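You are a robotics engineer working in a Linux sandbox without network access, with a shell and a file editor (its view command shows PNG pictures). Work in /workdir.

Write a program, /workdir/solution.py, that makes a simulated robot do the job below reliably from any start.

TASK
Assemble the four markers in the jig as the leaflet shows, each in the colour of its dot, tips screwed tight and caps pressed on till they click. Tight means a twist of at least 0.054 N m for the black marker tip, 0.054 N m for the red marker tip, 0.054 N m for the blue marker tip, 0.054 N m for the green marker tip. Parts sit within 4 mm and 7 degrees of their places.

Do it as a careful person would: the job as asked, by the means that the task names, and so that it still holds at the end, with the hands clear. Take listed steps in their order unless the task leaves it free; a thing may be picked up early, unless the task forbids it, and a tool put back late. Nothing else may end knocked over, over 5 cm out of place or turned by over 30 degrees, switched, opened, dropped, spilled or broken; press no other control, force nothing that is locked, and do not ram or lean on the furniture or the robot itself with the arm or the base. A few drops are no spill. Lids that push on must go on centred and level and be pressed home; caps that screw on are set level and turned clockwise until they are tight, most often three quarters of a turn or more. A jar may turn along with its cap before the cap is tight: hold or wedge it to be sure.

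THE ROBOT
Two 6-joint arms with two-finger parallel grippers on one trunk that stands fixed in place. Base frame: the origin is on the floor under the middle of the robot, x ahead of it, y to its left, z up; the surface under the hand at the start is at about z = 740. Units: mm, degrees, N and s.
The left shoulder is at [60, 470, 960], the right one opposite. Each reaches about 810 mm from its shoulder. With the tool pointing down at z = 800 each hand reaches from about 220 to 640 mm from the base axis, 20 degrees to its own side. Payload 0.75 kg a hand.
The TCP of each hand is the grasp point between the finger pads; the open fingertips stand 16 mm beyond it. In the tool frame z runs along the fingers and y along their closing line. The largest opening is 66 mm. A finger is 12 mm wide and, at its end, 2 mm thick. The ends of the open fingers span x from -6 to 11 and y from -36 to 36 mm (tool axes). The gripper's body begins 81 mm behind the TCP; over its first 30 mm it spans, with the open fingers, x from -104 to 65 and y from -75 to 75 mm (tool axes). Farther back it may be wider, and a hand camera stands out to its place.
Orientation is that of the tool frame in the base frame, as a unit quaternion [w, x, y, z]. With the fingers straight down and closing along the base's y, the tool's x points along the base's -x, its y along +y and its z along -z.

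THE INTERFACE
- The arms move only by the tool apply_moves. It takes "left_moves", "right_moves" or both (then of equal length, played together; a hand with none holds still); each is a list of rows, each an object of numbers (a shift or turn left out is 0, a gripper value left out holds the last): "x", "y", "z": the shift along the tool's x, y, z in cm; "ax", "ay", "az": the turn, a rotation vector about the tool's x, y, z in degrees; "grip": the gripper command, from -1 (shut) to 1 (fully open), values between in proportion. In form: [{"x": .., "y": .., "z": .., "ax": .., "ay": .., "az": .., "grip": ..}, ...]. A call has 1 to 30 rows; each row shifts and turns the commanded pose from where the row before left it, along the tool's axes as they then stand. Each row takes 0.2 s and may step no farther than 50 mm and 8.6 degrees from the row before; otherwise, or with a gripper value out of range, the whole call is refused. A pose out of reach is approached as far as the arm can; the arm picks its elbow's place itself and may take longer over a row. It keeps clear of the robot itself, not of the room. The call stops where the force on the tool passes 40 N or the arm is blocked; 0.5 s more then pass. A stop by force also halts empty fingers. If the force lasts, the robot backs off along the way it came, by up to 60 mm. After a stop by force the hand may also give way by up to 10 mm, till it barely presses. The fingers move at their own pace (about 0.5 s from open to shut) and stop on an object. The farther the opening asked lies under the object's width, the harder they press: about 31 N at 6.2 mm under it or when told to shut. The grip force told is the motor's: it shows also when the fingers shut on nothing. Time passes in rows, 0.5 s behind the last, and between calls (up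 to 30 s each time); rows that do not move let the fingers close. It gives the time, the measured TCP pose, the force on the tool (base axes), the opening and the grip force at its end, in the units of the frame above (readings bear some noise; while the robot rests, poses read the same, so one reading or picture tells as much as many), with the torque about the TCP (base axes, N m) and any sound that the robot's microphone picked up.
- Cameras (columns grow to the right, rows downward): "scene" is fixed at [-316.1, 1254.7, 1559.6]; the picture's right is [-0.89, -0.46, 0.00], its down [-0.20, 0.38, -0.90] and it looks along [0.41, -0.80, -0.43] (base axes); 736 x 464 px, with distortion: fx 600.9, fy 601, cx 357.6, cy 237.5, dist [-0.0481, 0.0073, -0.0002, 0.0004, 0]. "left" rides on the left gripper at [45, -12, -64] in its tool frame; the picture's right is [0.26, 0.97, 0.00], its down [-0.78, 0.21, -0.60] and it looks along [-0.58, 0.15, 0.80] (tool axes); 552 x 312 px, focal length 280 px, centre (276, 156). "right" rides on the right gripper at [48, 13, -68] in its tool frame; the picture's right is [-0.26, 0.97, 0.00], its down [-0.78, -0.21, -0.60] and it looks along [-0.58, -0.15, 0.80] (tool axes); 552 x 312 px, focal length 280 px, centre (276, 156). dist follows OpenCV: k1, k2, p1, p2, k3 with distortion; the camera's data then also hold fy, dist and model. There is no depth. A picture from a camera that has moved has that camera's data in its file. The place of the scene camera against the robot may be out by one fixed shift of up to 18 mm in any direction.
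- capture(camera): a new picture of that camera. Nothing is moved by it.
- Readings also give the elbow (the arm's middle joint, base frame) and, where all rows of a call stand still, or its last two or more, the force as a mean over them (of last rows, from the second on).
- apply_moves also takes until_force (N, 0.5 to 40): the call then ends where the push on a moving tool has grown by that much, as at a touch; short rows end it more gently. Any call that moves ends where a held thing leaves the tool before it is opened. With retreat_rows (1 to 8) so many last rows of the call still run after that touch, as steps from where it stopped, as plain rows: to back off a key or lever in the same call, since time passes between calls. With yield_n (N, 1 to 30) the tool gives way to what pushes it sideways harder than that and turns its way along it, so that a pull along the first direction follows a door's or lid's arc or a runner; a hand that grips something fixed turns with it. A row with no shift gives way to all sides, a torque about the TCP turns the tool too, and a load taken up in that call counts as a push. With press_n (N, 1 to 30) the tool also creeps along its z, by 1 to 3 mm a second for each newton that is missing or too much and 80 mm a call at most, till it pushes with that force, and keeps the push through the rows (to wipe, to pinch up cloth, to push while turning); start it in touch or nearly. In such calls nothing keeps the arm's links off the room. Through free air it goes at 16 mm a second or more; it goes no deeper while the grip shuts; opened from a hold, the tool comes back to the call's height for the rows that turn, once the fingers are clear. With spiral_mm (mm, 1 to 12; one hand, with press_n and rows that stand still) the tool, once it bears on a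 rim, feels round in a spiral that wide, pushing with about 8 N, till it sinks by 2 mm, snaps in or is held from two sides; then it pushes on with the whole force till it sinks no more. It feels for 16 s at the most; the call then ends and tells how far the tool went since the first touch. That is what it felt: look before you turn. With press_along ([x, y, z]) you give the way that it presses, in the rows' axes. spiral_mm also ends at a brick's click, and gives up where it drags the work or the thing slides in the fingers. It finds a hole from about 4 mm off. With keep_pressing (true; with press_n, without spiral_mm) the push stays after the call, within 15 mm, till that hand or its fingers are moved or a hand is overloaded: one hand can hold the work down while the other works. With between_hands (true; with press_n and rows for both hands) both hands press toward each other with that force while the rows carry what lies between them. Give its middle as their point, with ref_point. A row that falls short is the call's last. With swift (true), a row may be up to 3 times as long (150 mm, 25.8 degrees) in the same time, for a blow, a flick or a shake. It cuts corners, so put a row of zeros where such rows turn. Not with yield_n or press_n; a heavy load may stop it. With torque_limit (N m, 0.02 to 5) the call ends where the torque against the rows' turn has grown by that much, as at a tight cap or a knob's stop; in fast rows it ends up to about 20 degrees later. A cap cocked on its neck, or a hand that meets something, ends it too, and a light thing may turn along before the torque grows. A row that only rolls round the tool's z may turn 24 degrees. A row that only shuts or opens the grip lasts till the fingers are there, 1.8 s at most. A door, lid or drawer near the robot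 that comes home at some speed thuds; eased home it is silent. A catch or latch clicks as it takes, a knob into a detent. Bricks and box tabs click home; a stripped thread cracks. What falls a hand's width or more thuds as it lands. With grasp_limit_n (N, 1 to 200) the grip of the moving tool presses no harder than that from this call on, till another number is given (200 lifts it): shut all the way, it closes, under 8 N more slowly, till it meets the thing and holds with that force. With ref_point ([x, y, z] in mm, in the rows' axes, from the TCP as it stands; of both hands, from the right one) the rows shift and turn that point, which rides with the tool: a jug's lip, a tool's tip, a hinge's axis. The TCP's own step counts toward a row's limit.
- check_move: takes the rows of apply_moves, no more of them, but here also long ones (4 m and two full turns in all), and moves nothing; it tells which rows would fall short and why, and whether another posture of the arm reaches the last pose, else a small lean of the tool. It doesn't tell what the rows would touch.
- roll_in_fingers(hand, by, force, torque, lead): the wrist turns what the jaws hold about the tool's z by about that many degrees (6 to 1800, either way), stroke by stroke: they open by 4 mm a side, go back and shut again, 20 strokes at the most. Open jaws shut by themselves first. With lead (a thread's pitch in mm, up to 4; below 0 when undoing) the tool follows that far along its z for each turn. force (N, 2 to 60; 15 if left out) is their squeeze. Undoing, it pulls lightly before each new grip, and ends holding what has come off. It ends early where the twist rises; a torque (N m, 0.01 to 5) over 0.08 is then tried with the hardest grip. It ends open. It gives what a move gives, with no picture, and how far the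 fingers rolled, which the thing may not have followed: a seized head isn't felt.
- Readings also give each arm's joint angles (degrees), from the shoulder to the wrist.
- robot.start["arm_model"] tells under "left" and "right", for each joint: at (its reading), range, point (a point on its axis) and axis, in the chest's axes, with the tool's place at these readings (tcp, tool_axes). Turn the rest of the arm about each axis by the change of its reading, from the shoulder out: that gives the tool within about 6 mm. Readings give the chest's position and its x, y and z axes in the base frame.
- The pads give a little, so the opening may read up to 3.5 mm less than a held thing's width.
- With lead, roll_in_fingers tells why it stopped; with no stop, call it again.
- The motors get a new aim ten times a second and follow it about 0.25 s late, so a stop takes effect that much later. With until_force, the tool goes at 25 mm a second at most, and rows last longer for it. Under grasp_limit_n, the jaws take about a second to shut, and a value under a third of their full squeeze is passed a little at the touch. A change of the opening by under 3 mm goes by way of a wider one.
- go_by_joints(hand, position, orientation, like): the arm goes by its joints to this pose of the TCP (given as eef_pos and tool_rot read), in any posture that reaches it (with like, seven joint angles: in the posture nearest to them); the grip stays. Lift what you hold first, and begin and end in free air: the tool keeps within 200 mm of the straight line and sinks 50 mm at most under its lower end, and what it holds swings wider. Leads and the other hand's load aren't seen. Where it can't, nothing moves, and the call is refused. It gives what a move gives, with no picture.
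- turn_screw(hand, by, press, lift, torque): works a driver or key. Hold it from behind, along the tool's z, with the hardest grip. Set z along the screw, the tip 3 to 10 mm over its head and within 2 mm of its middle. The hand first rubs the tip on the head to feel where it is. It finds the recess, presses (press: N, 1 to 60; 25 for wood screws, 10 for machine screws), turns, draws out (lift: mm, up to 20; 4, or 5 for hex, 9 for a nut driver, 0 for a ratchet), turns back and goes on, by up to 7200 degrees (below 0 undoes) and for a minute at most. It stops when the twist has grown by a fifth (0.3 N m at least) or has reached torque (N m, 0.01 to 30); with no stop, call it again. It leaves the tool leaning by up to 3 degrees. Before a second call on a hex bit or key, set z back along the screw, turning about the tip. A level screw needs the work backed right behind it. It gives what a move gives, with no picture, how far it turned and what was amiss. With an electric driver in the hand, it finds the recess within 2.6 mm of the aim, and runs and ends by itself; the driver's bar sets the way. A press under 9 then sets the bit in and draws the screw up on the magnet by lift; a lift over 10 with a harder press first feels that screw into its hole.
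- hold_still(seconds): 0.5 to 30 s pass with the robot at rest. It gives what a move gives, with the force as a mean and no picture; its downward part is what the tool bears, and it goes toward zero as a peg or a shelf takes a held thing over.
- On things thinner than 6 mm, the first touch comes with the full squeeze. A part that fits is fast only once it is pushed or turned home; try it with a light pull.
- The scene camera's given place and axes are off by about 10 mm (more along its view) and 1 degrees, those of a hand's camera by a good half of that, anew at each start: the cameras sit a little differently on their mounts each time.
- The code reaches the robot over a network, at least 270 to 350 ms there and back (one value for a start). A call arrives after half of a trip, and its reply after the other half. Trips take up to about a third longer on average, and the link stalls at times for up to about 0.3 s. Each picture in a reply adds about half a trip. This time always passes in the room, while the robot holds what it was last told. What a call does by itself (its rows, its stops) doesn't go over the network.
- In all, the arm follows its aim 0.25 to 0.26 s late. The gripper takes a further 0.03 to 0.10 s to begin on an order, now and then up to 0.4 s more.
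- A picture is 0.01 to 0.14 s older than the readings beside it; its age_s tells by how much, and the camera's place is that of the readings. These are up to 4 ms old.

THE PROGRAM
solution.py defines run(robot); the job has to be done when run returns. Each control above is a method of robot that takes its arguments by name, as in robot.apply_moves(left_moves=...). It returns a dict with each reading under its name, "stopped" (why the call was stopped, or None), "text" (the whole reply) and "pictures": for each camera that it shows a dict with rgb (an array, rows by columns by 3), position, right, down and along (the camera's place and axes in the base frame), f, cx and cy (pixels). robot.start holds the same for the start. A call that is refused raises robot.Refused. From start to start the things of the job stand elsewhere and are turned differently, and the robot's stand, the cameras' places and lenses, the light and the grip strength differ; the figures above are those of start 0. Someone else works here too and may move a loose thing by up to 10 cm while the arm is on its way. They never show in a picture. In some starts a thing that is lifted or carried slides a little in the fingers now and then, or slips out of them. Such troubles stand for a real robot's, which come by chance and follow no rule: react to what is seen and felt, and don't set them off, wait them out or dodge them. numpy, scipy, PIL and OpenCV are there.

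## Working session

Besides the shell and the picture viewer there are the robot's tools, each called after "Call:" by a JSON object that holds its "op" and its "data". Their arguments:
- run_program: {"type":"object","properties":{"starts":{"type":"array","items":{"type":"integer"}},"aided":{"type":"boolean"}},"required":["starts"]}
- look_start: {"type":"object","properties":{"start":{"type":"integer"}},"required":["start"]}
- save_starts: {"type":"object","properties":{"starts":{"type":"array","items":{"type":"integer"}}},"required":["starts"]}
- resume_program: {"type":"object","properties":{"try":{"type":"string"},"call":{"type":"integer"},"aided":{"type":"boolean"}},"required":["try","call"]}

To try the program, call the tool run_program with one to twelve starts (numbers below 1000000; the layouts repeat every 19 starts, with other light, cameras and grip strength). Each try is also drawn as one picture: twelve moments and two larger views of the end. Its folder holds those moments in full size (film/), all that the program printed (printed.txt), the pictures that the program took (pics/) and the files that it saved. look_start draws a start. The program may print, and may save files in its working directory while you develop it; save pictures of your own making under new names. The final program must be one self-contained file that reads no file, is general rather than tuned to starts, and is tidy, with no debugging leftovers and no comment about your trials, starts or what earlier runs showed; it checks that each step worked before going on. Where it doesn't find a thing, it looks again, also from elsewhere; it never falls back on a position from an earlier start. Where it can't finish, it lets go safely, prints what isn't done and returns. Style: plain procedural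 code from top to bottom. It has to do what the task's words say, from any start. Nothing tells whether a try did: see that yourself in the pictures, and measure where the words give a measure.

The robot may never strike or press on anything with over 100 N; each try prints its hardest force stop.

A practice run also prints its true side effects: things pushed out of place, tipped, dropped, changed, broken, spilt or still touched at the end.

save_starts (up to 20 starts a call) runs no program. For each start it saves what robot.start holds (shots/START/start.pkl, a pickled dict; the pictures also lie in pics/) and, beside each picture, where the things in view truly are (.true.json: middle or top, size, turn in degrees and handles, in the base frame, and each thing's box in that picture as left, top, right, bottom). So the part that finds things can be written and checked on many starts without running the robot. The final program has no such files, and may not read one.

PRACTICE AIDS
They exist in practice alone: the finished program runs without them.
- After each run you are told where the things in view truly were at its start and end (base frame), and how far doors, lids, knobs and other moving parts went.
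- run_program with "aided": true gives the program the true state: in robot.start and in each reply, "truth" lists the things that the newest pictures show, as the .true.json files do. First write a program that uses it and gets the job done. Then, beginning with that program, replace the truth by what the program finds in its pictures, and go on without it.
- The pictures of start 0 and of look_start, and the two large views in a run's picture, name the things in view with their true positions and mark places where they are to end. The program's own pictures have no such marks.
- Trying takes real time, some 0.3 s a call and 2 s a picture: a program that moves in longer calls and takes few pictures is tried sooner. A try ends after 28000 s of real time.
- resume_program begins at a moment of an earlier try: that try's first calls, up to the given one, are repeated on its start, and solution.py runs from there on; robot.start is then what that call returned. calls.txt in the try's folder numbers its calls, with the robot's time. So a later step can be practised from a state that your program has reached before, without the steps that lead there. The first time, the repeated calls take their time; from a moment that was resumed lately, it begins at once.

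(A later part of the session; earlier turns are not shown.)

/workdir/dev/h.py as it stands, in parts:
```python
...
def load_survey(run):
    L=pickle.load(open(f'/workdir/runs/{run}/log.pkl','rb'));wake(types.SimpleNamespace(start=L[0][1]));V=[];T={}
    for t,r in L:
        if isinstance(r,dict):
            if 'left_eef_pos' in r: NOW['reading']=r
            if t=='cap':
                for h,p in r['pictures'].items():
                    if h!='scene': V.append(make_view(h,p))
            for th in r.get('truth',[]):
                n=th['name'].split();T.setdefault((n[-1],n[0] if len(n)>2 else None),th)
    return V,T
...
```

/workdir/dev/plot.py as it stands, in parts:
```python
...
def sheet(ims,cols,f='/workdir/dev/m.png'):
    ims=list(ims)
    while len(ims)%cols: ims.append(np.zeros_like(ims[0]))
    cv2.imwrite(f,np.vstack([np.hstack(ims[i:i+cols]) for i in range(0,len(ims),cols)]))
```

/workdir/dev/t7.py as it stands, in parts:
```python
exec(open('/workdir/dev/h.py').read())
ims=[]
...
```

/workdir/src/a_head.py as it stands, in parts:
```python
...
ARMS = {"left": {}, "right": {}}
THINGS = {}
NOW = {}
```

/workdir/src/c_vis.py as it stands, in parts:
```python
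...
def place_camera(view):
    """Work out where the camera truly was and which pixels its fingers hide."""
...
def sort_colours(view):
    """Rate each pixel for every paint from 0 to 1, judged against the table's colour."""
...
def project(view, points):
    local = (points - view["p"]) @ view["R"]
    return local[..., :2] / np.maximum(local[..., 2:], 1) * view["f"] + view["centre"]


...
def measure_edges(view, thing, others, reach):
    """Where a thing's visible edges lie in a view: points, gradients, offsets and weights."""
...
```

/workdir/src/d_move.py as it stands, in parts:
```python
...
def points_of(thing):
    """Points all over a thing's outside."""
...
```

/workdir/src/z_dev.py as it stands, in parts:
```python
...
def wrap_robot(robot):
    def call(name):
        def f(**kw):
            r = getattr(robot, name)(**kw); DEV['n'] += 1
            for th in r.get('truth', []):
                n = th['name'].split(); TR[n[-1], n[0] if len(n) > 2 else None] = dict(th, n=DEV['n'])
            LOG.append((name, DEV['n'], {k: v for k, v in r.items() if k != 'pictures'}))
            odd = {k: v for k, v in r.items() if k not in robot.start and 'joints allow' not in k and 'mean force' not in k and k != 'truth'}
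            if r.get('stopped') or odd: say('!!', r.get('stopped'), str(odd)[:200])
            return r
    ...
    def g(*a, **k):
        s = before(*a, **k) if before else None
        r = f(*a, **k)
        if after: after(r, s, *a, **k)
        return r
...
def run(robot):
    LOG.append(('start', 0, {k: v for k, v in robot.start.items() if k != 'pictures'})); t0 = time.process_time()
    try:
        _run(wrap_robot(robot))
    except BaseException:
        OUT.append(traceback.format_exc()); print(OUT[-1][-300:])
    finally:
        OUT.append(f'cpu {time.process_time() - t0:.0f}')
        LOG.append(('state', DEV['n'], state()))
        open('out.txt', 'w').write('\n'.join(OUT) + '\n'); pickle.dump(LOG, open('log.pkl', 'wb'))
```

Call:
{"op": "run_program", "data": {"starts": [3,7,15,21,23,28,30,31,35,37], "aided": true}}

```text
start 3: the program ran to its end; ended at 146 s after 71 calls; force stops 0; side effects: none; picture: runs/019_start3/film.png
truly, at the start (base frame, mm): marker jig middle [450.0, 10.0, 761.0], turned -90.0 degrees; black band barrel middle [591.0, 342.0, 779.0], turned 47.0 degrees; black ink core middle [433.0, 349.0, 789.0], turned -94.0 degrees; red band barrel middle [476.0, 374.0, 779.0], turned -110.0 degrees; red ink core middle [427.0, 245.0, 789.0], turned -94.0 degrees; blue band barrel middle [348.0, 178.0, 779.0], turned 29.0 degrees; blue ink core middle [436.0, 401.0, 789.0], turned -94.0 degrees; green band barrel middle [581.0, 281.0, 779.0], turned -43.0 degrees; green ink core middle [430.0, 297.0, 789.0], turned -94.0 degrees; black marker tip middle [551.0, -379.0, 766.0], turned 30.0 degrees; black marker cap middle [536.0, 37.0, 760.0], turned 141.0 degrees; red marker tip middle [283.0, -275.0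, 766.0], turned 48.0 degrees; red marker cap middle [509.0, -425.0, 760.0], turned -19.0 degrees; blue marker tip middle [300.0, -326.0, 766.0], turned 117.0 degrees; blue marker cap middle [286.0, -216.0, 760.0], turned -20.0 degrees; green marker tip middle [350.0, -170.0, 766.0], turned 40.0 degrees
truly, at the end (base frame, mm): marker jig middle [450.0, 10.0, 761.0], turned -90.0 degrees; black band barrel middle [449.0, 123.0, 795.0], turned 1.0 degrees; black ink core middle [433.0, 349.0, 789.0], turned -94.0 degrees; red band barrel middle [476.0, 374.0, 779.0], turned -110.0 degrees; red ink core middle [427.0, 245.0, 789.0], turned -94.0 degrees; blue band barrel middle [348.0, 178.0, 779.0], turned 29.0 degrees; blue ink core middle [436.0, 401.0, 789.0], turned -94.0 degrees; green band barrel middle [581.0, 281.0, 779.0], turned -43.0 degrees; green ink core middle [430.0, 297.0, 789.0], turned -94.0 degrees; black marker tip middle [551.0, -379.0, 766.0], turned 30.0 degrees; black marker cap middle [536.0, 37.0, 760.0], turned 141.0 degrees; red marker cap middle [509.0, -425.0, 760.0], turned -19.0 degrees; blue marker cap middle [286.0, -216.0, 760.0], turned -20.0 degrees; green marker tip middle [350.0, -170.0, 766.0], turned 40.0 degrees; green marker cap middle [315.0, -52.0, 760.0], turned 74.0 degrees; barrel rack middle [402.0, 325.0, 749.0], turned -94.0 degrees
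^^^^^^^
  File "solution.py", line 1164, in g
    r = f(*a, **k)
  File "solution.py", line 1105, in fit
    find_again(part)
    ~~~~~~~~~~^^^^^^
  File "solution.py", line 1164, in g
    r = f(*a, **k)
  File "solution.py", line 945, in find_again
    raise RuntimeError("lost")
RuntimeError: lost

start 7: the program ran to its end; ended at 97 s after 40 calls; force stops 0; side effects: none; picture: runs/019_start7/film.png
truly, at the start (base frame, mm): marker jig middle [429.0, 33.0, 761.0], turned -87.0 degrees; black band barrel middle [609.0, 32.0, 779.0], turned -104.0 degrees; black ink core middle [621.0, 374.0, 789.0], turned -92.0 degrees; red band barrel middle [458.0, 361.0, 779.0], turned 37.0 degrees; red ink core middle [617.0, 270.0, 789.0], turned -92.0 degrees; blue band barrel middle [399.0, 386.0, 779.0], turned -52.0 degrees; blue ink core middle [623.0, 426.0, 789.0], turned -92.0 degrees; green band barrel middle [491.0, 284.0, 779.0], turned 91.0 degrees; green ink core middle [619.0, 322.0, 789.0], turned -92.0 degrees; black marker tip middle [600.0, -72.0, 766.0], turned 78.0 degrees; black marker cap middle [393.0, -359.0, 760.0], turned 132.0 degrees; red marker tip middle [599.0, -207.0, 766.0], turned 124.0 degrees; red marker cap middle [646.0, -152.0, 760.0], turned 111.0 degrees; blue marker tip middle [347.0, -308.0, 766.0], turned 86.0 degrees; blue marker cap middle [620.0, -363.0, 760.0], turned 42.0 degrees; green marker tip middle [667.0, -404.0, 766.0], turned -171.0 degrees
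truly, at the end (base frame, mm): marker jig middle [429.0, 33.0, 761.0], turned -87.0 degrees; black band barrel middle [609.0, 32.0, 779.0], turned -104.0 degrees; black ink core middle [621.0, 374.0, 789.0], turned -92.0 degrees; red band barrel middle [458.0, 361.0, 779.0], turned 37.0 degrees; red ink core middle [617.0, 270.0, 789.0], turned -92.0 degrees; blue band barrel middle [399.0, 386.0, 779.0], turned -52.0 degrees; blue ink core middle [623.0, 426.0, 789.0], turned -92.0 degrees; green band barrel middle [491.0, 284.0, 779.0], turned 91.0 degrees; green ink core middle [619.0, 322.0, 789.0], turned -92.0 degrees; black marker tip middle [600.0, -72.0, 766.0], turned 78.0 degrees; black marker cap middle [393.0, -359.0, 760.0], turned 132.0 degrees; red marker tip middle [599.0, -207.0, 766.0], turned 124.0 degrees; red marker cap middle [646.0, -152.0, 760.0], turned 111.0 degrees; blue marker tip middle [347.0, -308.0, 766.0], turned 86.0 degrees; blue marker cap middle [620.0, -363.0, 760.0], turned 42.0 degrees; green marker tip middle [667.0, -404.0, 766.0], turned -171.0 degrees
^^^^^^^
  File "solution.py", line 1164, in g
    r = f(*a, **k)
  File "solution.py", line 1105, in fit
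    find_again(part)
    ~~~~~~~~~~^^^^^^
  File "solution.py", line 1164, in g
    r = f(*a, **k)
  File "solution.py", line 945, in find_again
    raise RuntimeError("lost")
RuntimeError: lost

start 15: the program ran to its end; ended at 254 s after 128 calls; force stops 0; side effects: none; picture: runs/019_start15/film.png
truly, at the start (base frame, mm): marker jig middle [450.0, -40.0, 761.0], turned -90.0 degrees; black band barrel middle [349.0, 214.0, 779.0], turned 85.0 degrees; black ink core middle [466.0, 289.0, 789.0], turned -90.0 degrees; red band barrel middle [603.0, 320.0, 779.0], turned -18.0 degrees; red ink core middle [467.0, 185.0, 789.0], turned -90.0 degrees; blue band barrel middle [550.0, 380.0, 779.0], turned -69.0 degrees; blue ink core middle [466.0, 341.0, 789.0], turned -90.0 degrees; green band barrel middle [279.0, 21.0, 779.0], turned -102.0 degrees; green ink core middle [467.0, 237.0, 789.0], turned -90.0 degrees; black marker tip middle [365.0, -444.0, 766.0], turned 17.0 degrees; black marker cap middle [299.0, -152.0, 760.0], turned 177.0 degrees; red marker tip middle [652.0, -197.0, 766.0], turned 127.0 degrees; red marker cap middle [566.0, -540.0, 760.0], turned 146.0 degrees; blue marker tip middle [557.0, -235.0, 766.0], turned -85.0 degrees; blue marker cap middle [536.0, 18.0, 760.0], turned 131.0 degrees; green marker tip middle [317.0, -371.0, 766.0], turned -168.0 degrees
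truly, at the end (base frame, mm): marker jig middle [450.0, -40.0, 761.0], turned -90.0 degrees; black band barrel middle [450.0, 72.0, 795.0], turned 85.0 degrees; black ink core middle [466.0, 289.0, 789.0], turned -90.0 degrees; red band barrel middle [450.0, -2.0, 795.0], turned -58.0 degrees; red ink core middle [467.0, 185.0, 789.0], turned -90.0 degrees; blue band barrel middle [450.0, -78.0, 795.0], turned -112.0 degrees; blue ink core middle [466.0, 341.0, 789.0], turned -90.0 degrees; green band barrel middle [279.0, 21.0, 779.0], turned -102.0 degrees; green ink core middle [467.0, 237.0, 789.0], turned -90.0 degrees; black marker tip middle [365.0, -444.0, 766.0], turned 17.0 degrees; black marker cap middle [299.0, -152.0, 760.0], turned 177.0 degrees; red marker tip middle [652.0, -197.0, 766.0], turned 127.0 degrees; red marker cap middle [566.0, -540.0, 760.0], turned 146.0 degrees; blue marker tip middle [557.0, -235.0, 766.0], turned -85.0 degrees; blue marker cap middle [536.0, 18.0, 760.0], turned 131.0 degrees; green marker tip middle [317.0, -371.0, 766.0], turned -168.0 degrees
^^^^^^^
  File "solution.py", line 1164, in g
    r = f(*a, **k)
  File "solution.py", line 1105, in fit
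    find_again(part)
    ~~~~~~~~~~^^^^^^
  File "solution.py", line 1164, in g
    r = f(*a, **k)
  File "solution.py", line 945, in find_again
    raise RuntimeError("lost")
RuntimeError: lost

start 21: the program ran to its end; ended at 339 s after 177 calls; force stops 0; side effects: set red core is still touched; picture: runs/019_start21/film.png
truly, at the start (base frame, mm): marker jig middle [443.0, 121.0, 761.0], turned 12.0 degrees; black band barrel middle [644.0, 319.0, 779.0], turned -119.0 degrees; black ink core middle [450.0, 359.0, 789.0], turned -88.0 degrees; red band barrel middle [655.0, 179.0, 779.0], turned -6.0 degrees; red ink core middle [453.0, 256.0, 789.0], turned -88.0 degrees; blue band barrel middle [649.0, 479.0, 779.0], turned 54.0 degrees; blue ink core middle [448.0, 411.0, 789.0], turned -88.0 degrees; green band barrel middle [544.0, 322.0, 779.0], turned -136.0 degrees; green ink core middle [452.0, 308.0, 789.0], turned -88.0 degrees; black marker tip middle [587.0, -421.0, 766.0], turned 28.0 degrees; black marker cap middle [607.0, -30.0, 760.0], turned -56.0 degrees; red marker tip middle [713.0, -304.0, 766.0], turned -172.0 degrees; red marker cap middle [344.0, -125.0, 760.0], turned 161.0 degrees; blue marker tip middle [332.0, -288.0, 766.0], turned -146.0 degrees; blue marker cap middle [469.0, 12.0, 760.0], turned -36.0 degrees; green marker tip middle [625.0, -243.0, 766.0], turned -151.0 degrees
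truly, at the end (base frame, mm): marker jig middle [443.0, 121.0, 761.0], turned 12.0 degrees; black band barrel middle [332.0, 97.0, 795.0], turned -164.0 degrees; black ink core middle [332.0, 96.0, 803.0], turned -116.0 degrees; red band barrel middle [406.0, 113.0, 795.0], turned -23.0 degrees; red ink core middle [389.0, 94.0, 899.0], turned -103.0 degrees; blue band barrel middle [479.0, 130.0, 795.0], turned 9.0 degrees; blue ink core middle [448.0, 411.0, 789.0], turned -88.0 degrees; green band barrel middle [552.0, 145.0, 795.0], turned -151.0 degrees; green ink core middle [451.0, 307.0, 789.0], turned -88.0 degrees; black marker tip middle [587.0, -421.0, 766.0], turned 28.0 degrees; black marker cap middle [607.0, -30.0, 760.0], turned -56.0 degrees; red marker tip middle [713.0, -304.0, 766.0], turned -172.0 degrees; red marker cap middle [344.0, -125.0, 760.0], turned 161.0 degrees; blue marker tip middle [332.0, -288.0, 766.0], turned -146.0 degrees; blue marker cap middle [469.0, 12.0, 760.0], turned -36.0 degrees; green marker tip middle [625.0, -243.0, 766.0], turned -151.0 degrees
ion.py", line 1164, in g
    r = f(*a, **k)
  File "solution.py", line 1111, in fit
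    insert(hand, part, put)
    ~~~~~~^^^^^^^^^^^^^^^^^
  File "solution.py", line 1164, in g
    r = f(*a, **k)
  File "solution.py", line 1035, in insert
    raise RuntimeError("base lost")
RuntimeError: base lost

start 23: the program ran to its end; ended at 1344 s after 647 calls; force stops 1, the hardest at 40 N; side effects: set black tip is still touched; picture: runs/019_start23/film.png
truly, at the start (base frame, mm): marker jig middle [507.0, 83.0, 761.0], turned 111.0 degrees; black band barrel middle [619.0, 359.0, 779.0], turned -19.0 degrees; black ink core middle [506.0, 418.0, 789.0], turned -90.0 degrees; red band barrel middle [593.0, 434.0, 779.0], turned -86.0 degrees; red ink core middle [506.0, 314.0, 789.0], turned -90.0 degrees; blue band barrel middle [345.0, 341.0, 779.0], turned -32.0 degrees; blue ink core middle [506.0, 470.0, 789.0], turned -90.0 degrees; green band barrel middle [651.0, 433.0, 779.0], turned 38.0 degrees; green ink core middle [506.0, 366.0, 789.0], turned -90.0 degrees; black marker tip middle [644.0, -333.0, 766.0], turned 87.0 degrees; black marker cap middle [639.0, -30.0, 760.0], turned -53.0 degrees; red marker tip middle [657.0, -386.0, 766.0], turned -86.0 degrees; red marker cap middle [662.0, -170.0, 760.0], turned -55.0 degrees; blue marker tip middle [358.0, -50.0, 766.0], turned -130.0 degrees; blue marker cap middle [327.0, -222.0, 760.0], turned -177.0 degrees; green marker tip middle [348.0, 64.0, 766.0], turned 64.0 degrees
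truly, at the end (base frame, mm): marker jig middle [509.0, 84.0, 761.0], turned 112.0 degrees; black band barrel middle [552.0, -19.0, 796.0], turned 172.0 degrees; red band barrel middle [523.0, 49.0, 795.0], turned 123.0 degrees; blue band barrel middle [496.0, 119.0, 795.0], turned 58.0 degrees; green band barrel middle [468.0, 188.0, 795.0], turned 107.0 degrees; black marker tip middle [555.0, -15.0, 861.0], turned -147.0 degrees; black marker cap middle [613.0, -50.0, 751.0], turned -48.0 degrees; red marker tip middle [523.0, 49.0, 860.0], turned 34.0 degrees; blue marker tip middle [496.0, 119.0, 860.0], turned 161.0 degrees; blue marker cap middle [327.0, -222.0, 760.0], turned -177.0 degrees; green marker tip middle [468.0, 188.0, 860.0], turned 12.0 degrees; green marker cap middle [534.0, -441.0, 760.0], turned 178.0 degrees; tip rack middle [500.0, -245.0, 749.0], turned -90.0 degrees; marker leaflet middle [819.0, 136.0, 873.0], turned -80.0 degrees; barrel rack middle [475.0, 392.0, 749.0], turned -90.0 degrees
^^^^^^^
  File "solution.py", line 1164, in g
    r = f(*a, **k)
  File "solution.py", line 1105, in fit
    find_again(part)
    ~~~~~~~~~~^^^^^^
  File "solution.py", line 1164, in g
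    r = f(*a, **k)
  File "solution.py", line 945, in find_again
    raise RuntimeError("lost")
RuntimeError: lost

start 28: the program ran to its end; ended at 1539 s after 726 calls; force stops 0; side effects: none; picture: runs/019_start28/film.png
truly, at the start (base frame, mm): marker jig middle [500.0, 60.0, 761.0], turned -90.0 degrees; black band barrel middle [396.0, 88.0, 779.0], turned -44.0 degrees; black ink core middle [497.0, 373.0, 789.0], turned -94.0 degrees; red band barrel middle [670.0, 268.0, 779.0], turned 75.0 degrees; red ink core middle [491.0, 269.0, 789.0], turned -94.0 degrees; blue band barrel middle [583.0, 328.0, 779.0], turned 55.0 degrees; blue ink core middle [501.0, 425.0, 789.0], turned -94.0 degrees; green band barrel middle [429.0, 561.0, 779.0], turned -13.0 degrees; green ink core middle [494.0, 321.0, 789.0], turned -94.0 degrees; black marker tip middle [357.0, -392.0, 766.0], turned 31.0 degrees; black marker cap middle [614.0, -223.0, 760.0], turned 134.0 degrees; red marker tip middle [617.0, -310.0, 766.0], turned -153.0 degrees; red marker cap middle [348.0, -72.0, 760.0], turned -147.0 degrees; blue marker tip middle [702.0, -365.0, 766.0], turned 149.0 degrees; blue marker cap middle [642.0, 74.0, 760.0], turned 6.0 degrees; green marker tip middle [368.0, -135.0, 766.0], turned 85.0 degrees
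truly, at the end (base frame, mm): marker jig middle [500.0, 60.0, 761.0], turned -90.0 degrees; black band barrel middle [500.0, 172.0, 795.0], turned 56.0 degrees; red band barrel middle [499.0, 98.0, 795.0], turned 149.0 degrees; blue band barrel middle [499.0, 23.0, 795.0], turned 88.0 degrees; green band barrel middle [499.0, -52.0, 795.0], turned -95.0 degrees; black marker tip middle [500.0, 172.0, 860.0], turned 12.0 degrees; black marker cap middle [382.0, 105.0, 760.0], turned -179.0 degrees; red marker tip middle [499.0, 98.0, 860.0], turned -171.0 degrees; red marker cap middle [348.0, -72.0, 760.0], turned -147.0 degrees; blue marker tip middle [499.0, 23.0, 860.0], turned 66.0 degrees; blue marker cap middle [642.0, 74.0, 760.0], turned 6.0 degrees; green marker tip middle [499.0, -52.0, 860.0], turned 174.0 degrees; green marker cap middle [401.0, -227.0, 760.0], turned -33.0 degrees; tip rack middle [500.0, -245.0, 749.0], turned -90.0 degrees; barrel rack middle [465.0, 349.0, 749.0], turned -93.0 degrees
^^^^^^^
  File "solution.py", line 1164, in g
    r = f(*a, **k)
  File "solution.py", line 1105, in fit
    find_again(part)
    ~~~~~~~~~~^^^^^^
  File "solution.py", line 1164, in g
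    r = f(*a, **k)
  File "solution.py", line 945, in find_again
    raise RuntimeError("lost")
RuntimeError: lost

start 30: the program ran to its end; ended at 1420 s after 735 calls; force stops 1, the hardest at 40 N; side effects: set blue tip is still touched; picture: runs/019_start30/film.png
truly, at the start (base frame, mm): marker jig middle [542.0, -33.0, 761.0], turned -100.0 degrees; black band barrel middle [398.0, -40.0, 779.0], turned 139.0 degrees; black ink core middle [516.0, 280.0, 789.0], turned -91.0 degrees; red band barrel middle [395.0, 400.0, 779.0], turned -91.0 degrees; red ink core middle [514.0, 176.0, 789.0], turned -91.0 degrees; blue band barrel middle [440.0, 100.0, 779.0], turned -112.0 degrees; blue ink core middle [516.0, 332.0, 789.0], turned -91.0 degrees; green band barrel middle [633.0, 240.0, 779.0], turned -144.0 degrees; green ink core middle [515.0, 228.0, 789.0], turned -91.0 degrees; black marker tip middle [383.0, -447.0, 766.0], turned -144.0 degrees; black marker cap middle [651.0, -203.0, 760.0], turned 40.0 degrees; red marker tip middle [659.0, -370.0, 766.0], turned 52.0 degrees; red marker cap middle [361.0, -131.0, 760.0], turned -48.0 degrees; blue marker tip middle [596.0, -299.0, 766.0], turned 138.0 degrees; blue marker cap middle [510.0, -512.0, 760.0], turned 85.0 degrees; green marker tip middle [512.0, -221.0, 766.0], turned 48.0 degrees
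truly, at the end (base frame, mm): marker jig middle [535.0, -25.0, 761.0], turned -106.0 degrees; black band barrel middle [565.0, 83.0, 795.0], turned 44.0 degrees; red band barrel middle [545.0, 11.0, 795.0], turned -166.0 degrees; red ink core middle [546.0, 12.0, 803.0], turned -136.0 degrees; blue band barrel middle [525.0, -61.0, 795.0], turned -136.0 degrees; blue ink core middle [525.0, -61.0, 803.0], turned 133.0 degrees; green band barrel middle [503.0, -133.0, 795.0], turned 134.0 degrees; green ink core middle [504.0, -133.0, 803.0], turned -157.0 degrees; black marker tip middle [565.0, 83.0, 860.0], turned 5.0 degrees; black marker cap middle [651.0, -203.0, 760.0], turned 40.0 degrees; red marker tip middle [545.0, 11.0, 860.0], turned -172.0 degrees; red marker cap middle [361.0, -131.0, 760.0], turned -48.0 degrees; blue marker tip middle [554.0, -102.0, 906.0], turned 167.0 degrees; blue marker cap middle [510.0, -512.0, 760.0], turned 85.0 degrees; green marker tip middle [512.0, -221.0, 766.0], turned 48.0 degrees; green marker cap middle [428.0, -143.0, 760.0], turned 150.0 degrees
ion.py", line 1164, in g
    r = f(*a, **k)
  File "solution.py", line 1111, in fit
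    insert(hand, part, put)
    ~~~~~~^^^^^^^^^^^^^^^^^
  File "solution.py", line 1164, in g
    r = f(*a, **k)
  File "solution.py", line 1035, in insert
    raise RuntimeError("base lost")
RuntimeError: base lost

start 31: the program ran to its end; ended at 102 s after 45 calls; force stops 0; side effects: none; picture: runs/019_start31/film.png
truly, at the start (base frame, mm): marker jig middle [450.0, -40.0, 761.0], turned -90.0 degrees; black band barrel middle [538.0, 420.0, 779.0], turned -152.0 degrees; black ink core middle [497.0, 265.0, 789.0], turned -91.0 degrees; red band barrel middle [341.0, 127.0, 779.0], turned -88.0 degrees; red ink core middle [496.0, 161.0, 789.0], turned -91.0 degrees; blue band barrel middle [620.0, 112.0, 779.0], turned 58.0 degrees; blue ink core middle [497.0, 317.0, 789.0], turned -91.0 degrees; green band barrel middle [274.0, 243.0, 779.0], turned -170.0 degrees; green ink core middle [496.0, 213.0, 789.0], turned -91.0 degrees; black marker tip middle [680.0, -399.0, 766.0], turned -38.0 degrees; black marker cap middle [578.0, -178.0, 760.0], turned 128.0 degrees; red marker tip middle [557.0, -25.0, 766.0], turned 86.0 degrees; red marker cap middle [352.0, -299.0, 760.0], turned 148.0 degrees; blue marker tip middle [694.0, -277.0, 766.0], turned 119.0 degrees; blue marker cap middle [286.0, -383.0, 760.0], turned -1.0 degrees; green marker tip middle [347.0, 63.0, 766.0], turned 121.0 degrees
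truly, at the end (base frame, mm): marker jig middle [450.0, -40.0, 761.0], turned -90.0 degrees; black band barrel middle [598.0, 394.0, 751.0], turned -106.0 degrees; black ink core middle [497.0, 265.0, 789.0], turned -91.0 degrees; red band barrel middle [341.0, 127.0, 779.0], turned -88.0 degrees; red ink core middle [496.0, 161.0, 789.0], turned -91.0 degrees; blue band barrel middle [620.0, 112.0, 779.0], turned 58.0 degrees; blue ink core middle [497.0, 317.0, 789.0], turned -91.0 degrees; green band barrel middle [274.0, 243.0, 779.0], turned -170.0 degrees; green ink core middle [496.0, 213.0, 789.0], turned -91.0 degrees; black marker tip middle [680.0, -399.0, 766.0], turned -38.0 degrees; black marker cap middle [578.0, -178.0, 760.0], turned 128.0 degrees; red marker tip middle [557.0, -25.0, 766.0], turned 86.0 degrees; red marker cap middle [352.0, -299.0, 760.0], turned 148.0 degrees; blue marker tip middle [694.0, -277.0, 766.0], turned 119.0 degrees; blue marker cap middle [286.0, -383.0, 760.0], turned -1.0 degrees; green marker tip middle [347.0, 63.0, 766.0], turned 121.0 degrees
^^^^^^^
  File "solution.py", line 1164, in g
    r = f(*a, **k)
  File "solution.py", line 1105, in fit
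    find_again(part)
    ~~~~~~~~~~^^^^^^
  File "solution.py", line 1164, in g
    r = f(*a, **k)
  File "solution.py", line 945, in find_again
    raise RuntimeError("lost")
RuntimeError: lost

start 35: the program ran to its end; ended at 135 s after 64 calls; force stops 0; side effects: none; picture: runs/019_start35/film.png
truly, at the start (base frame, mm): marker jig middle [410.0, -59.0, 761.0], turned -157.0 degrees; black band barrel middle [392.0, 358.0, 779.0], turned -76.0 degrees; black ink core middle [572.0, 207.0, 789.0], turned -94.0 degrees; red band barrel middle [288.0, 202.0, 779.0], turned -32.0 degrees; red ink core middle [564.0, 103.0, 789.0], turned -94.0 degrees; blue band barrel middle [285.0, 142.0, 779.0], turned -156.0 degrees; blue ink core middle [576.0, 259.0, 789.0], turned -94.0 degrees; green band barrel middle [452.0, 347.0, 779.0], turned 12.0 degrees; green ink core middle [568.0, 155.0, 789.0], turned -94.0 degrees; black marker tip middle [309.0, -403.0, 766.0], turned -94.0 degrees; black marker cap middle [305.0, -243.0, 760.0], turned 42.0 degrees; red marker tip middle [399.0, -537.0, 766.0], turned -142.0 degrees; red marker cap middle [483.0, -231.0, 760.0], turned 31.0 degrees; blue marker tip middle [422.0, -244.0, 766.0], turned 101.0 degrees; blue marker cap middle [387.0, -610.0, 760.0], turned 85.0 degrees; green marker tip middle [547.0, -254.0, 766.0], turned -59.0 degrees
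truly, at the end (base frame, mm): marker jig middle [410.0, -59.0, 761.0], turned -157.0 degrees; black band barrel middle [514.0, -14.0, 795.0], turned -121.0 degrees; black ink core middle [572.0, 207.0, 789.0], turned -94.0 degrees; red band barrel middle [288.0, 202.0, 779.0], turned -32.0 degrees; red ink core middle [564.0, 103.0, 789.0], turned -94.0 degrees; blue band barrel middle [285.0, 142.0, 779.0], turned -156.0 degrees; blue ink core middle [576.0, 259.0, 789.0], turned -94.0 degrees; green band barrel middle [452.0, 347.0, 779.0], turned 12.0 degrees; green ink core middle [568.0, 155.0, 789.0], turned -94.0 degrees; black marker tip middle [309.0, -403.0, 766.0], turned -94.0 degrees; red marker tip middle [399.0, -537.0, 766.0], turned -142.0 degrees; red marker cap middle [483.0, -231.0, 760.0], turned 31.0 degrees; blue marker tip middle [422.0, -244.0, 766.0], turned 101.0 degrees; blue marker cap middle [387.0, -610.0, 760.0], turned 85.0 degrees; green marker tip middle [547.0, -254.0, 766.0], turned -59.0 degrees; green marker cap middle [352.0, -406.0, 760.0], turned 98.0 degrees
^^^^^^^
  File "solution.py", line 1164, in g
    r = f(*a, **k)
  File "solution.py", line 1105, in fit
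    find_again(part)
    ~~~~~~~~~~^^^^^^
  File "solution.py", line 1164, in g
    r = f(*a, **k)
  File "solution.py", line 945, in find_again
    raise RuntimeError("lost")
RuntimeError: lost

start 37: the program ran to its end; ended at 370 s after 190 calls; force stops 0; side effects: none; picture: runs/019_start37/film.png
truly, at the start (base frame, mm): marker jig middle [450.0, -40.0, 761.0], turned -90.0 degrees; black band barrel middle [560.0, 122.0, 779.0], turned 113.0 degrees; black ink core middle [403.0, 299.0, 789.0], turned -105.0 degrees; red band barrel middle [368.0, 153.0, 779.0], turned 27.0 degrees; red ink core middle [375.0, 199.0, 789.0], turned -105.0 degrees; blue band barrel middle [659.0, 364.0, 779.0], turned -28.0 degrees; blue ink core middle [416.0, 349.0, 789.0], turned -105.0 degrees; green band barrel middle [587.0, -32.0, 779.0], turned -153.0 degrees; green ink core middle [389.0, 249.0, 789.0], turned -105.0 degrees; black marker tip middle [304.0, -232.0, 766.0], turned -136.0 degrees; black marker cap middle [294.0, -306.0, 760.0], turned 100.0 degrees; red marker tip middle [337.0, 12.0, 766.0], turned -160.0 degrees; red marker cap middle [347.0, -465.0, 760.0], turned -69.0 degrees; blue marker tip middle [628.0, -378.0, 766.0], turned -28.0 degrees; blue marker cap middle [677.0, -483.0, 760.0], turned -140.0 degrees; green marker tip middle [673.0, -336.0, 766.0], turned 127.0 degrees
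truly, at the end (base frame, mm): marker jig middle [450.0, -40.0, 761.0], turned -90.0 degrees; black band barrel middle [450.0, 72.0, 795.0], turned 97.0 degrees; black ink core middle [449.0, 72.0, 803.0], turned -105.0 degrees; red band barrel middle [450.0, -3.0, 795.0], turned 58.0 degrees; red ink core middle [375.0, 199.0, 789.0], turned -105.0 degrees; blue band barrel middle [450.0, -77.0, 795.0], turned -73.0 degrees; blue ink core middle [415.0, 350.0, 789.0], turned -105.0 degrees; green band barrel middle [451.0, -153.0, 795.0], turned -153.0 degrees; green ink core middle [388.0, 249.0, 789.0], turned -105.0 degrees; black marker tip middle [304.0, -232.0, 766.0], turned -136.0 degrees; black marker cap middle [294.0, -306.0, 760.0], turned 100.0 degrees; red marker tip middle [337.0, 12.0, 766.0], turned -160.0 degrees; red marker cap middle [347.0, -465.0, 760.0], turned -69.0 degrees; blue marker tip middle [628.0, -378.0, 766.0], turned -28.0 degrees; blue marker cap middle [677.0, -483.0, 760.0], turned -140.0 degrees; green marker tip middle [673.0, -336.0, 766.0], turned 127.0 degrees
^^^^^^^
  File "solution.py", line 1164, in g
    r = f(*a, **k)
  File "solution.py", line 1105, in fit
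    find_again(part)
    ~~~~~~~~~~^^^^^^
  File "solution.py", line 1164, in g
    r = f(*a, **k)
  File "solution.py", line 945, in find_again
    raise RuntimeError("lost")
RuntimeError: lost
```

```bash
cd /workdir; sed -i "s/print(OUT\[-1\]\[-300:\])/print(OUT[-1].splitlines()[-1])/" src/z_dev.py; for s in 3 7 15 21 31 35 37; do echo "== $s"; grep -E '^ *[0-9]+ +[0-9.]+ ' runs/019_start$s/out.txt | tail -6 | cut -c1-170; done
```

```text
== 3
  68  140.5 !! None {'taken': ''}
  68  140.5   sight red-barrel True q0.45 [473.7 374.8 740.3] d [-0.3 0.2 0.3] T [476, 374] z740 y-110 t0 
  70  144.9   settle 2 [0.3 -0.8 -0.6]
  71  144.9 !! None {'taken': ''}
  71  144.9   sight red-barrel False q0.40 [473.7 374.8 740.3] d [0.0 0.0 0.0] T [476, 374] z740 y-110 t0 
  71  144.9  pick left red-barrel <h-15 t0> -> False
== 7
  36   75.6 !! None {'taken': ''}
  36   75.6 FIT black-barrel
  36   75.6  plan_move black-barrel -> (left <h-30 t35> <h-15 t35> None)
  40   96.4 !! None {'taken': ''}
  40   96.4   sight black-barrel False q0.27 [612.5 37.7 740.0] d [0.0 0.0 0.0] T [609, 32] z740 y-104 t0 
  40   96.4  pick left black-barrel <h-30 t35> -> False
== 15
 123  244.0 !! None {'taken': ''}
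 124  246.9   touch [0.9 1.2 -2.3] F [-6.1 9.0 -2.5]
 125  249.1   touch [1.0 0.8 -1.0] F [3.4 -3.1 -1.7]
 128  253.1 !! None {'taken': ''}
 128  253.1   sight blue-barrel True q0.79 [449.4 -75.1 756.5] d [0.4 -0.1 -0.2] T [450, -78] z756 y-112 t0 
 128  253.1 FIT green-barrel
== 21
 173  330.8   settle 1 [0.3 -0.8 -1.4]
 175  334.4  pick left red-core <h-30 t0> -> True
 175  334.4  insert left red-core <h-45 t0>
 177  338.1 !! None {'taken': ''}
 177  338.1   held red-core True q0.80 [1.9 1.1 81.7] d [-0.1 1.1 -0.0] dpitch 0.1 mid [391.8 93.9 899.4] T [389, 94] z856 y-103 t1
 177  338.1   sight red-barrel False q0.38 [408.2 112.7 756.3] d [0.0 0.0 0.0] T [406, 113] z756 y-23 t0 
== 31
  40   93.5 !! None {'taken': ''}
  40   93.5   sight black-barrel True q0.82 [541.4 422.1 740.2] d [0.1 0.1 0.2] T [538, 420] z740 y-152 t0 
  44  101.4   settle 4 [0.3 -1.7 0.0]
  45  101.4 !! None {'taken': ''}
  45  101.4   sight black-barrel False q0.05 [541.4 422.1 740.2] d [0.0 0.0 0.0] T [598, 394] z740 y-106 t90 
  45  101.4  pick left black-barrel <h-15 t0> -> False
== 35
  61  130.1 !! None {'taken': ''}
  61  130.1   sight red-barrel True q0.68 [286.8 202.8 740.1] d [-0.6 0.3 0.1] T [288, 202] z740 y-32 t0 
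  63  134.6   settle 2 [1.6 0.5 1.0]
  64  134.6 !! None {'taken': ''}
  64  134.6   sight red-barrel False q0.35 [286.8 202.8 740.1] d [0.0 0.0 0.0] T [288, 202] z740 y-32 t0 
  64  134.6  pick left red-barrel <h-45 t20> -> False
== 37
 184  358.6   settle 9 [0.3 0.5 0.3]
 185  358.6 !! None {'taken': ''}
 186  361.4   touch [0.4 0.4 -2.3] F [9.6 -9.6 1.3]
 187  365.6   touch [-0.3 0.4 3.0] F [-8.3 7.7 -2.9]
 190  369.5 !! None {'taken': ''}
 190  369.5   sight black-core False q0.36 [447.1 73.2 760.5] d [0.0 0.0 0.0] T [449, 72] z760 y-105 t0 
```

```bash
cd /workdir && sed -i "s/and k != 'truth'}/and k not in ('truth', 'taken')}/" src/z_dev.py; sed -i "/'taken': ''}/d" runs/019_*/out.txt; awk '/FIT black-tip/,/FIT blue-tip/' runs/019_start28/out.txt | cut -c1-175 | head -60
```

```text
 249  476.6 FIT black-tip
 249  476.6  plan_move black-tip -> (right <h15 t0> <h60 t0> [305.0 20.0 740.0])
 252  483.3   sight black-tip True q0.81 [354.4 -394.9 740.2] d [-0.1 0.7 0.2] T [357, -392] z740 y31 t0 
 254  487.5   settle 2 [0.5 1.5 0.3]
 255  487.5   sight black-tip True q0.68 [354.5 -394.9 739.9] d [0.1 0.0 -0.2] T [357, -392] z740 y31 t0 
 257  491.2   settle 2 [-0.3 0.9 1.1]
 259  494.9  pick right black-tip <h15 t0> -> True
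 259  494.9  set_down right black-tip <h60 t0> [305.0 20.0 740.0]
 261  500.9   held black-tip True q0.78 [1.3 -0.1 24.8] d [-0.1 -0.1 -0.3] dpitch -0.1 mid [308.9 17.2 795.7] T [311, 20] z769 y75 t3
 263  504.9   settle 2 [1.6 -0.6 -0.6]
 264  506.9   touch [1.7 1.1 2.9] F [2.7 3.4 0.6]
 266  510.6  plan_move black-tip -> (left <h-60 t0> <h-30 t0> None)
 270  523.3   sight black-tip True q0.76 [307.3 20.5 740.3] d [0.4 -0.6 0.3] T [309, 24] z740 y76 t0 
 273  529.4   settle 3 [0.1 -0.7 1.2]
 274  529.4   sight black-tip True q0.61 [307.7 20.4 740.2] d [0.4 -0.2 -0.1] T [309, 24] z740 y76 t0 
 274  529.4   settle 0 [-0.3 -0.5 1.2]
 276  533.6  pick left black-tip <h-60 t0> -> True
 276  533.6  insert left black-tip <h-30 t0>
 278  537.9   held black-tip True q0.78 [2.8 -0.1 25.8] d [0.6 -0.1 0.3] dpitch -0.6 mid [505.6 167.7 919.5] T [506, 171] z894 y106 t0
 278  537.9   sight black-barrel True q0.53 [498.5 168.8 757.1] d [0.3 0.1 0.0] T [500, 172] z756 y-29 t0 
 289  556.6   settle 10 [-2.4 1.4 -3.4]
 291  559.0   touch [-0.3 -0.3 1.4] F [-0.9 0.7 -2.0]
 292  560.9   touch [1.0 0.1 1.5] F [-5.8 4.0 -2.8]
 295  565.5   sight black-tip True q0.77 [499.7 169.2 839.3] d [1.2 0.4 0.2] T [501, 172] z838 y106 t0 rel 225 barrel y-29 z756
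 295  565.5 SCREW black-tip
 295  565.5  plan_strokes black-tip -> (3.49 left 0 (121 -189))
 298  573.4   sight black-tip True q0.71 [499.0 168.8 839.4] d [-0.7 -0.4 0.1] T [501, 172] z838 y106 t0 rel 225 barrel y-29 z756
 299  576.4   settle 1 [0.5 1.2 1.2]
 300  576.4   sight black-tip True q0.69 [498.7 169.2 839.2] d [-0.3 0.4 -0.2] T [501, 172] z838 y106 t0 rel 225 barrel y-29 z756
 303  581.7   settle 3 [0.0 -0.2 -0.4]
 308  599.0   stroke 12 twist 0.0523 F [-2.8 2.1 5.7] off [-0.9 1.7 -2.3] dq [-0.0 -0.1 0.6 0.3 -0.3 -0.5] w 19.7 33.1
 310  604.8   sight black-tip True q0.69 [498.9 167.7 838.7] d [0.2 -1.5 -0.5] T [500, 172] z837 y156 t0 rel 167 barrel y-37 z756
 311  606.9   settle 1 [0.2 -0.8 1.1]
 316  623.6   stroke 12 twist 0.0303 F [-0.7 -1.0 9.6] off [-0.2 2.1 -0.8] dq [0.1 -0.0 0.2 0.2 0.1 -0.4] w 19.7 32.8
 318  629.4   sight black-tip True q0.60 [498.8 167.8 838.7] d [-0.1 0.1 0.0] T [500, 172] z835 y-154 t0 rel 112 barrel y-42 z756
 318  629.4   settle 0 [-0.1 -0.5 -0.3]
 323  647.1   stroke 12 twist 0.0805 F [-1.1 1.4 8.3] off [-0.4 2.7 -1.9] dq [0.1 -0.1 0.6 0.3 -0.2 -0.8] w 19.9 32.9
 325  652.9   sight black-tip True q0.59 [498.7 167.6 838.2] d [-0.0 -0.2 -0.5] T [500, 172] z834 y-105 t0 rel 31 barrel y-74 z756
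 325  652.9   settle 0 [0.6 -0.5 1.0]
 330  670.2   stroke 25 twist 0.27 F [6.4 -3.2 17.9] off [-3.1 3.3 -11.5] dq [0.1 0.7 1.0 0.1 -0.6 -0.8] w 19.6 32.6
 332  676.0   sight black-tip True q0.61 [498.9 168.0 837.7] d [0.2 0.4 -0.5] T [500, 172] z834 y-45 t0 rel 45 barrel y0 z756
 332  676.0   settle 0 [-0.3 -0.9 -0.5]
 337  693.3   stroke 25 twist 0.249 F [11.2 -7.4 18.8] off [-3.0 3.4 -11.0] dq [0.2 0.5 1.3 -0.1 -0.9 -0.9] w 19.6 33.2
 340  701.5   sight black-tip True q0.81 [498.4 168.5 837.7] d [-0.5 0.5 -0.0] T [500, 172] z834 y12 t0 rel 44 barrel y56 z756
 340  701.5 FIT red-tip
 340  701.5  plan_move red-tip -> (right <h15 t0> <h60 t0> [305.0 20.0 740.0])
 344  713.9   sight red-tip True q0.74 [614.9 -314.3 740.2] d [-0.3 0.3 0.2] T [617, -310] z740 y-153 t0 
 348  721.7   settle 4 [-0.2 0.9 0.2]
 349  721.7   sight red-tip True q0.68 [614.5 -314.0 740.0] d [-0.4 0.2 -0.2] T [617, -310] z740 y-153 t0 
 349  721.7   settle 0 [0.2 0.7 0.3]
 351  725.8  pick right red-tip <h15 t0> -> True
 351  725.8  set_down right red-tip <h60 t0> [305.0 20.0 740.0]
 353  732.6   held red-tip True q0.81 [1.8 -0.0 24.6] d [-0.0 -0.0 -0.1] dpitch 0.1 mid [306.7 17.3 795.0] T [309, 20] z767 y-108 t1
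 354  735.1   settle 1 [2.0 -2.1 -1.5]
 355  737.2   touch [1.4 -0.5 3.6] F [2.3 3.2 -0.6]
 357  741.0  plan_move red-tip -> (left <h-60 t5> <h-45 t5> None)
 361  754.3   sight red-tip True q0.73 [307.0 20.2 740.2] d [0.4 0.6 0.2] T [309, 23] z740 y-108 t0 
 364  760.4   settle 3 [0.7 -0.2 -0.4]
 365  760.4   sight red-tip True q0.63 [307.4 19.9 740.2] d [0.4 -0.3 0.0] T [309, 23] z740 y-108 t0 
 365  760.4   settle 0 [0.3 0.1 -0.4]
```

```bash
cd /workdir && cat > dev/g.py <<'EOF'
exec(open('/workdir/dev/h.py').read())
def load(run):
    L=pickle.load(open(f'/workdir/runs/{run}/log.pkl','rb'));st=[x for x in L if x[0]=='state'][0][2]
    for h in ARMS: ARMS[h].clear();ARMS[h].update(st[0][h])
    THINGS.clear();THINGS.update(st[1]);NOW.update(st[2]);return L
def fill(run,v,remask=True):
    rgb=cv2.imread(f"/workdir/runs/{run}/pics/{v['n']:03d}_{v['hand']}.png")[...,::-1].astype(np.float32)
    v=dict(v,rgb=cv2.GaussianBlur(rgb,(0,0),0.7),light=cv2.GaussianBlur(((rgb/255+0.055)/1.055)**2.4,(0,0),0.7));p,R=v['p'],v['R']
    place_camera(v);sort_colours(v)
    if np.linalg.norm(p)<300: v['p'],v['R']=p,R
    return v
def crop(v,thing,others,text='',S=260,reach=2):
    P,G,o,w=measure_edges(v,thing,others,reach);uv=project(v,P);A=project(v,points_of(thing));c=(A.max(0)+A.min(0))/2;c=np.clip(c,0,[552,312]);k=S/np.clip((A.max(0)-A.min(0)).max()*1.25,90,400)
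    M=np.array([[k,0,S/2-k*c[0]],[0,k,S/2-k*c[1]]]);im=cv2.warpAffine((255*(v['rgb'][...,::-1]/255)**.7).astype(np.uint8),M,(S,S),flags=cv2.INTER_CUBIC)
    for p,oo,ww in zip(uv@M[:,:2].T+M[:,2],o,w): cv2.circle(im,tuple((p*16).round().astype(int).tolist()),12,(0,255,255) if ww>0 and abs(oo)<1.2 else (255,0,255) if ww==0 else (255,255,0),-1,cv2.LINE_AA,4)
    cv2.putText(im,text,(2,12),0,.42,(0,0,0),3);cv2.putText(im,text,(2,12),0,.42,(255,255,255));return im
EOF
cat > dev/t8.py <<'EOF'
exec(open('/workdir/dev/g.py').read())
# the worst fits of a batch
import os
C=[]
for d in sorted(glob.glob(f'/workdir/runs/{sys.argv[1]}*')):
    run=os.path.basename(d);L=load(run)
    C+=[(x[7][1],run,x) for x in L if x[0]=='refine' and eval(sys.argv[2] if len(sys.argv)>2 else '1')]
C.sort(key=lambda c:c[0]);ims=[]
for q,run,x in C[:24]:
    load(run);v=fill(run,x[2][-1]);ims.append(crop(v,x[7][0],x[4],f"{run[9:]}/{x[1]} {x[3]['kind']} {q:.2f}"))
sheet(ims,6)
EOF
python3 dev/t8.py 019
```

```text
[ WARN:0@0.690] global loadsave.cpp:275 findDecoder imread_('/workdir/runs/019_start28/pics/726_left.png'): can't open/read file: check file path/integrity
Traceback (most recent call last):
  File "/workdir/dev/t8.py", line 10, in <module>
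    load(run);v=fill(run,x[2][-1]);ims.append(crop(v,x[7][0],x[4],f"{run[9:]}/{x[1]} {x[3]['kind']} {q:.2f}"))
                ~~~~^^^^^^^^^^^^^^
  File "<string>", line 7, in fill
TypeError: 'NoneType' object is not subscriptable
```

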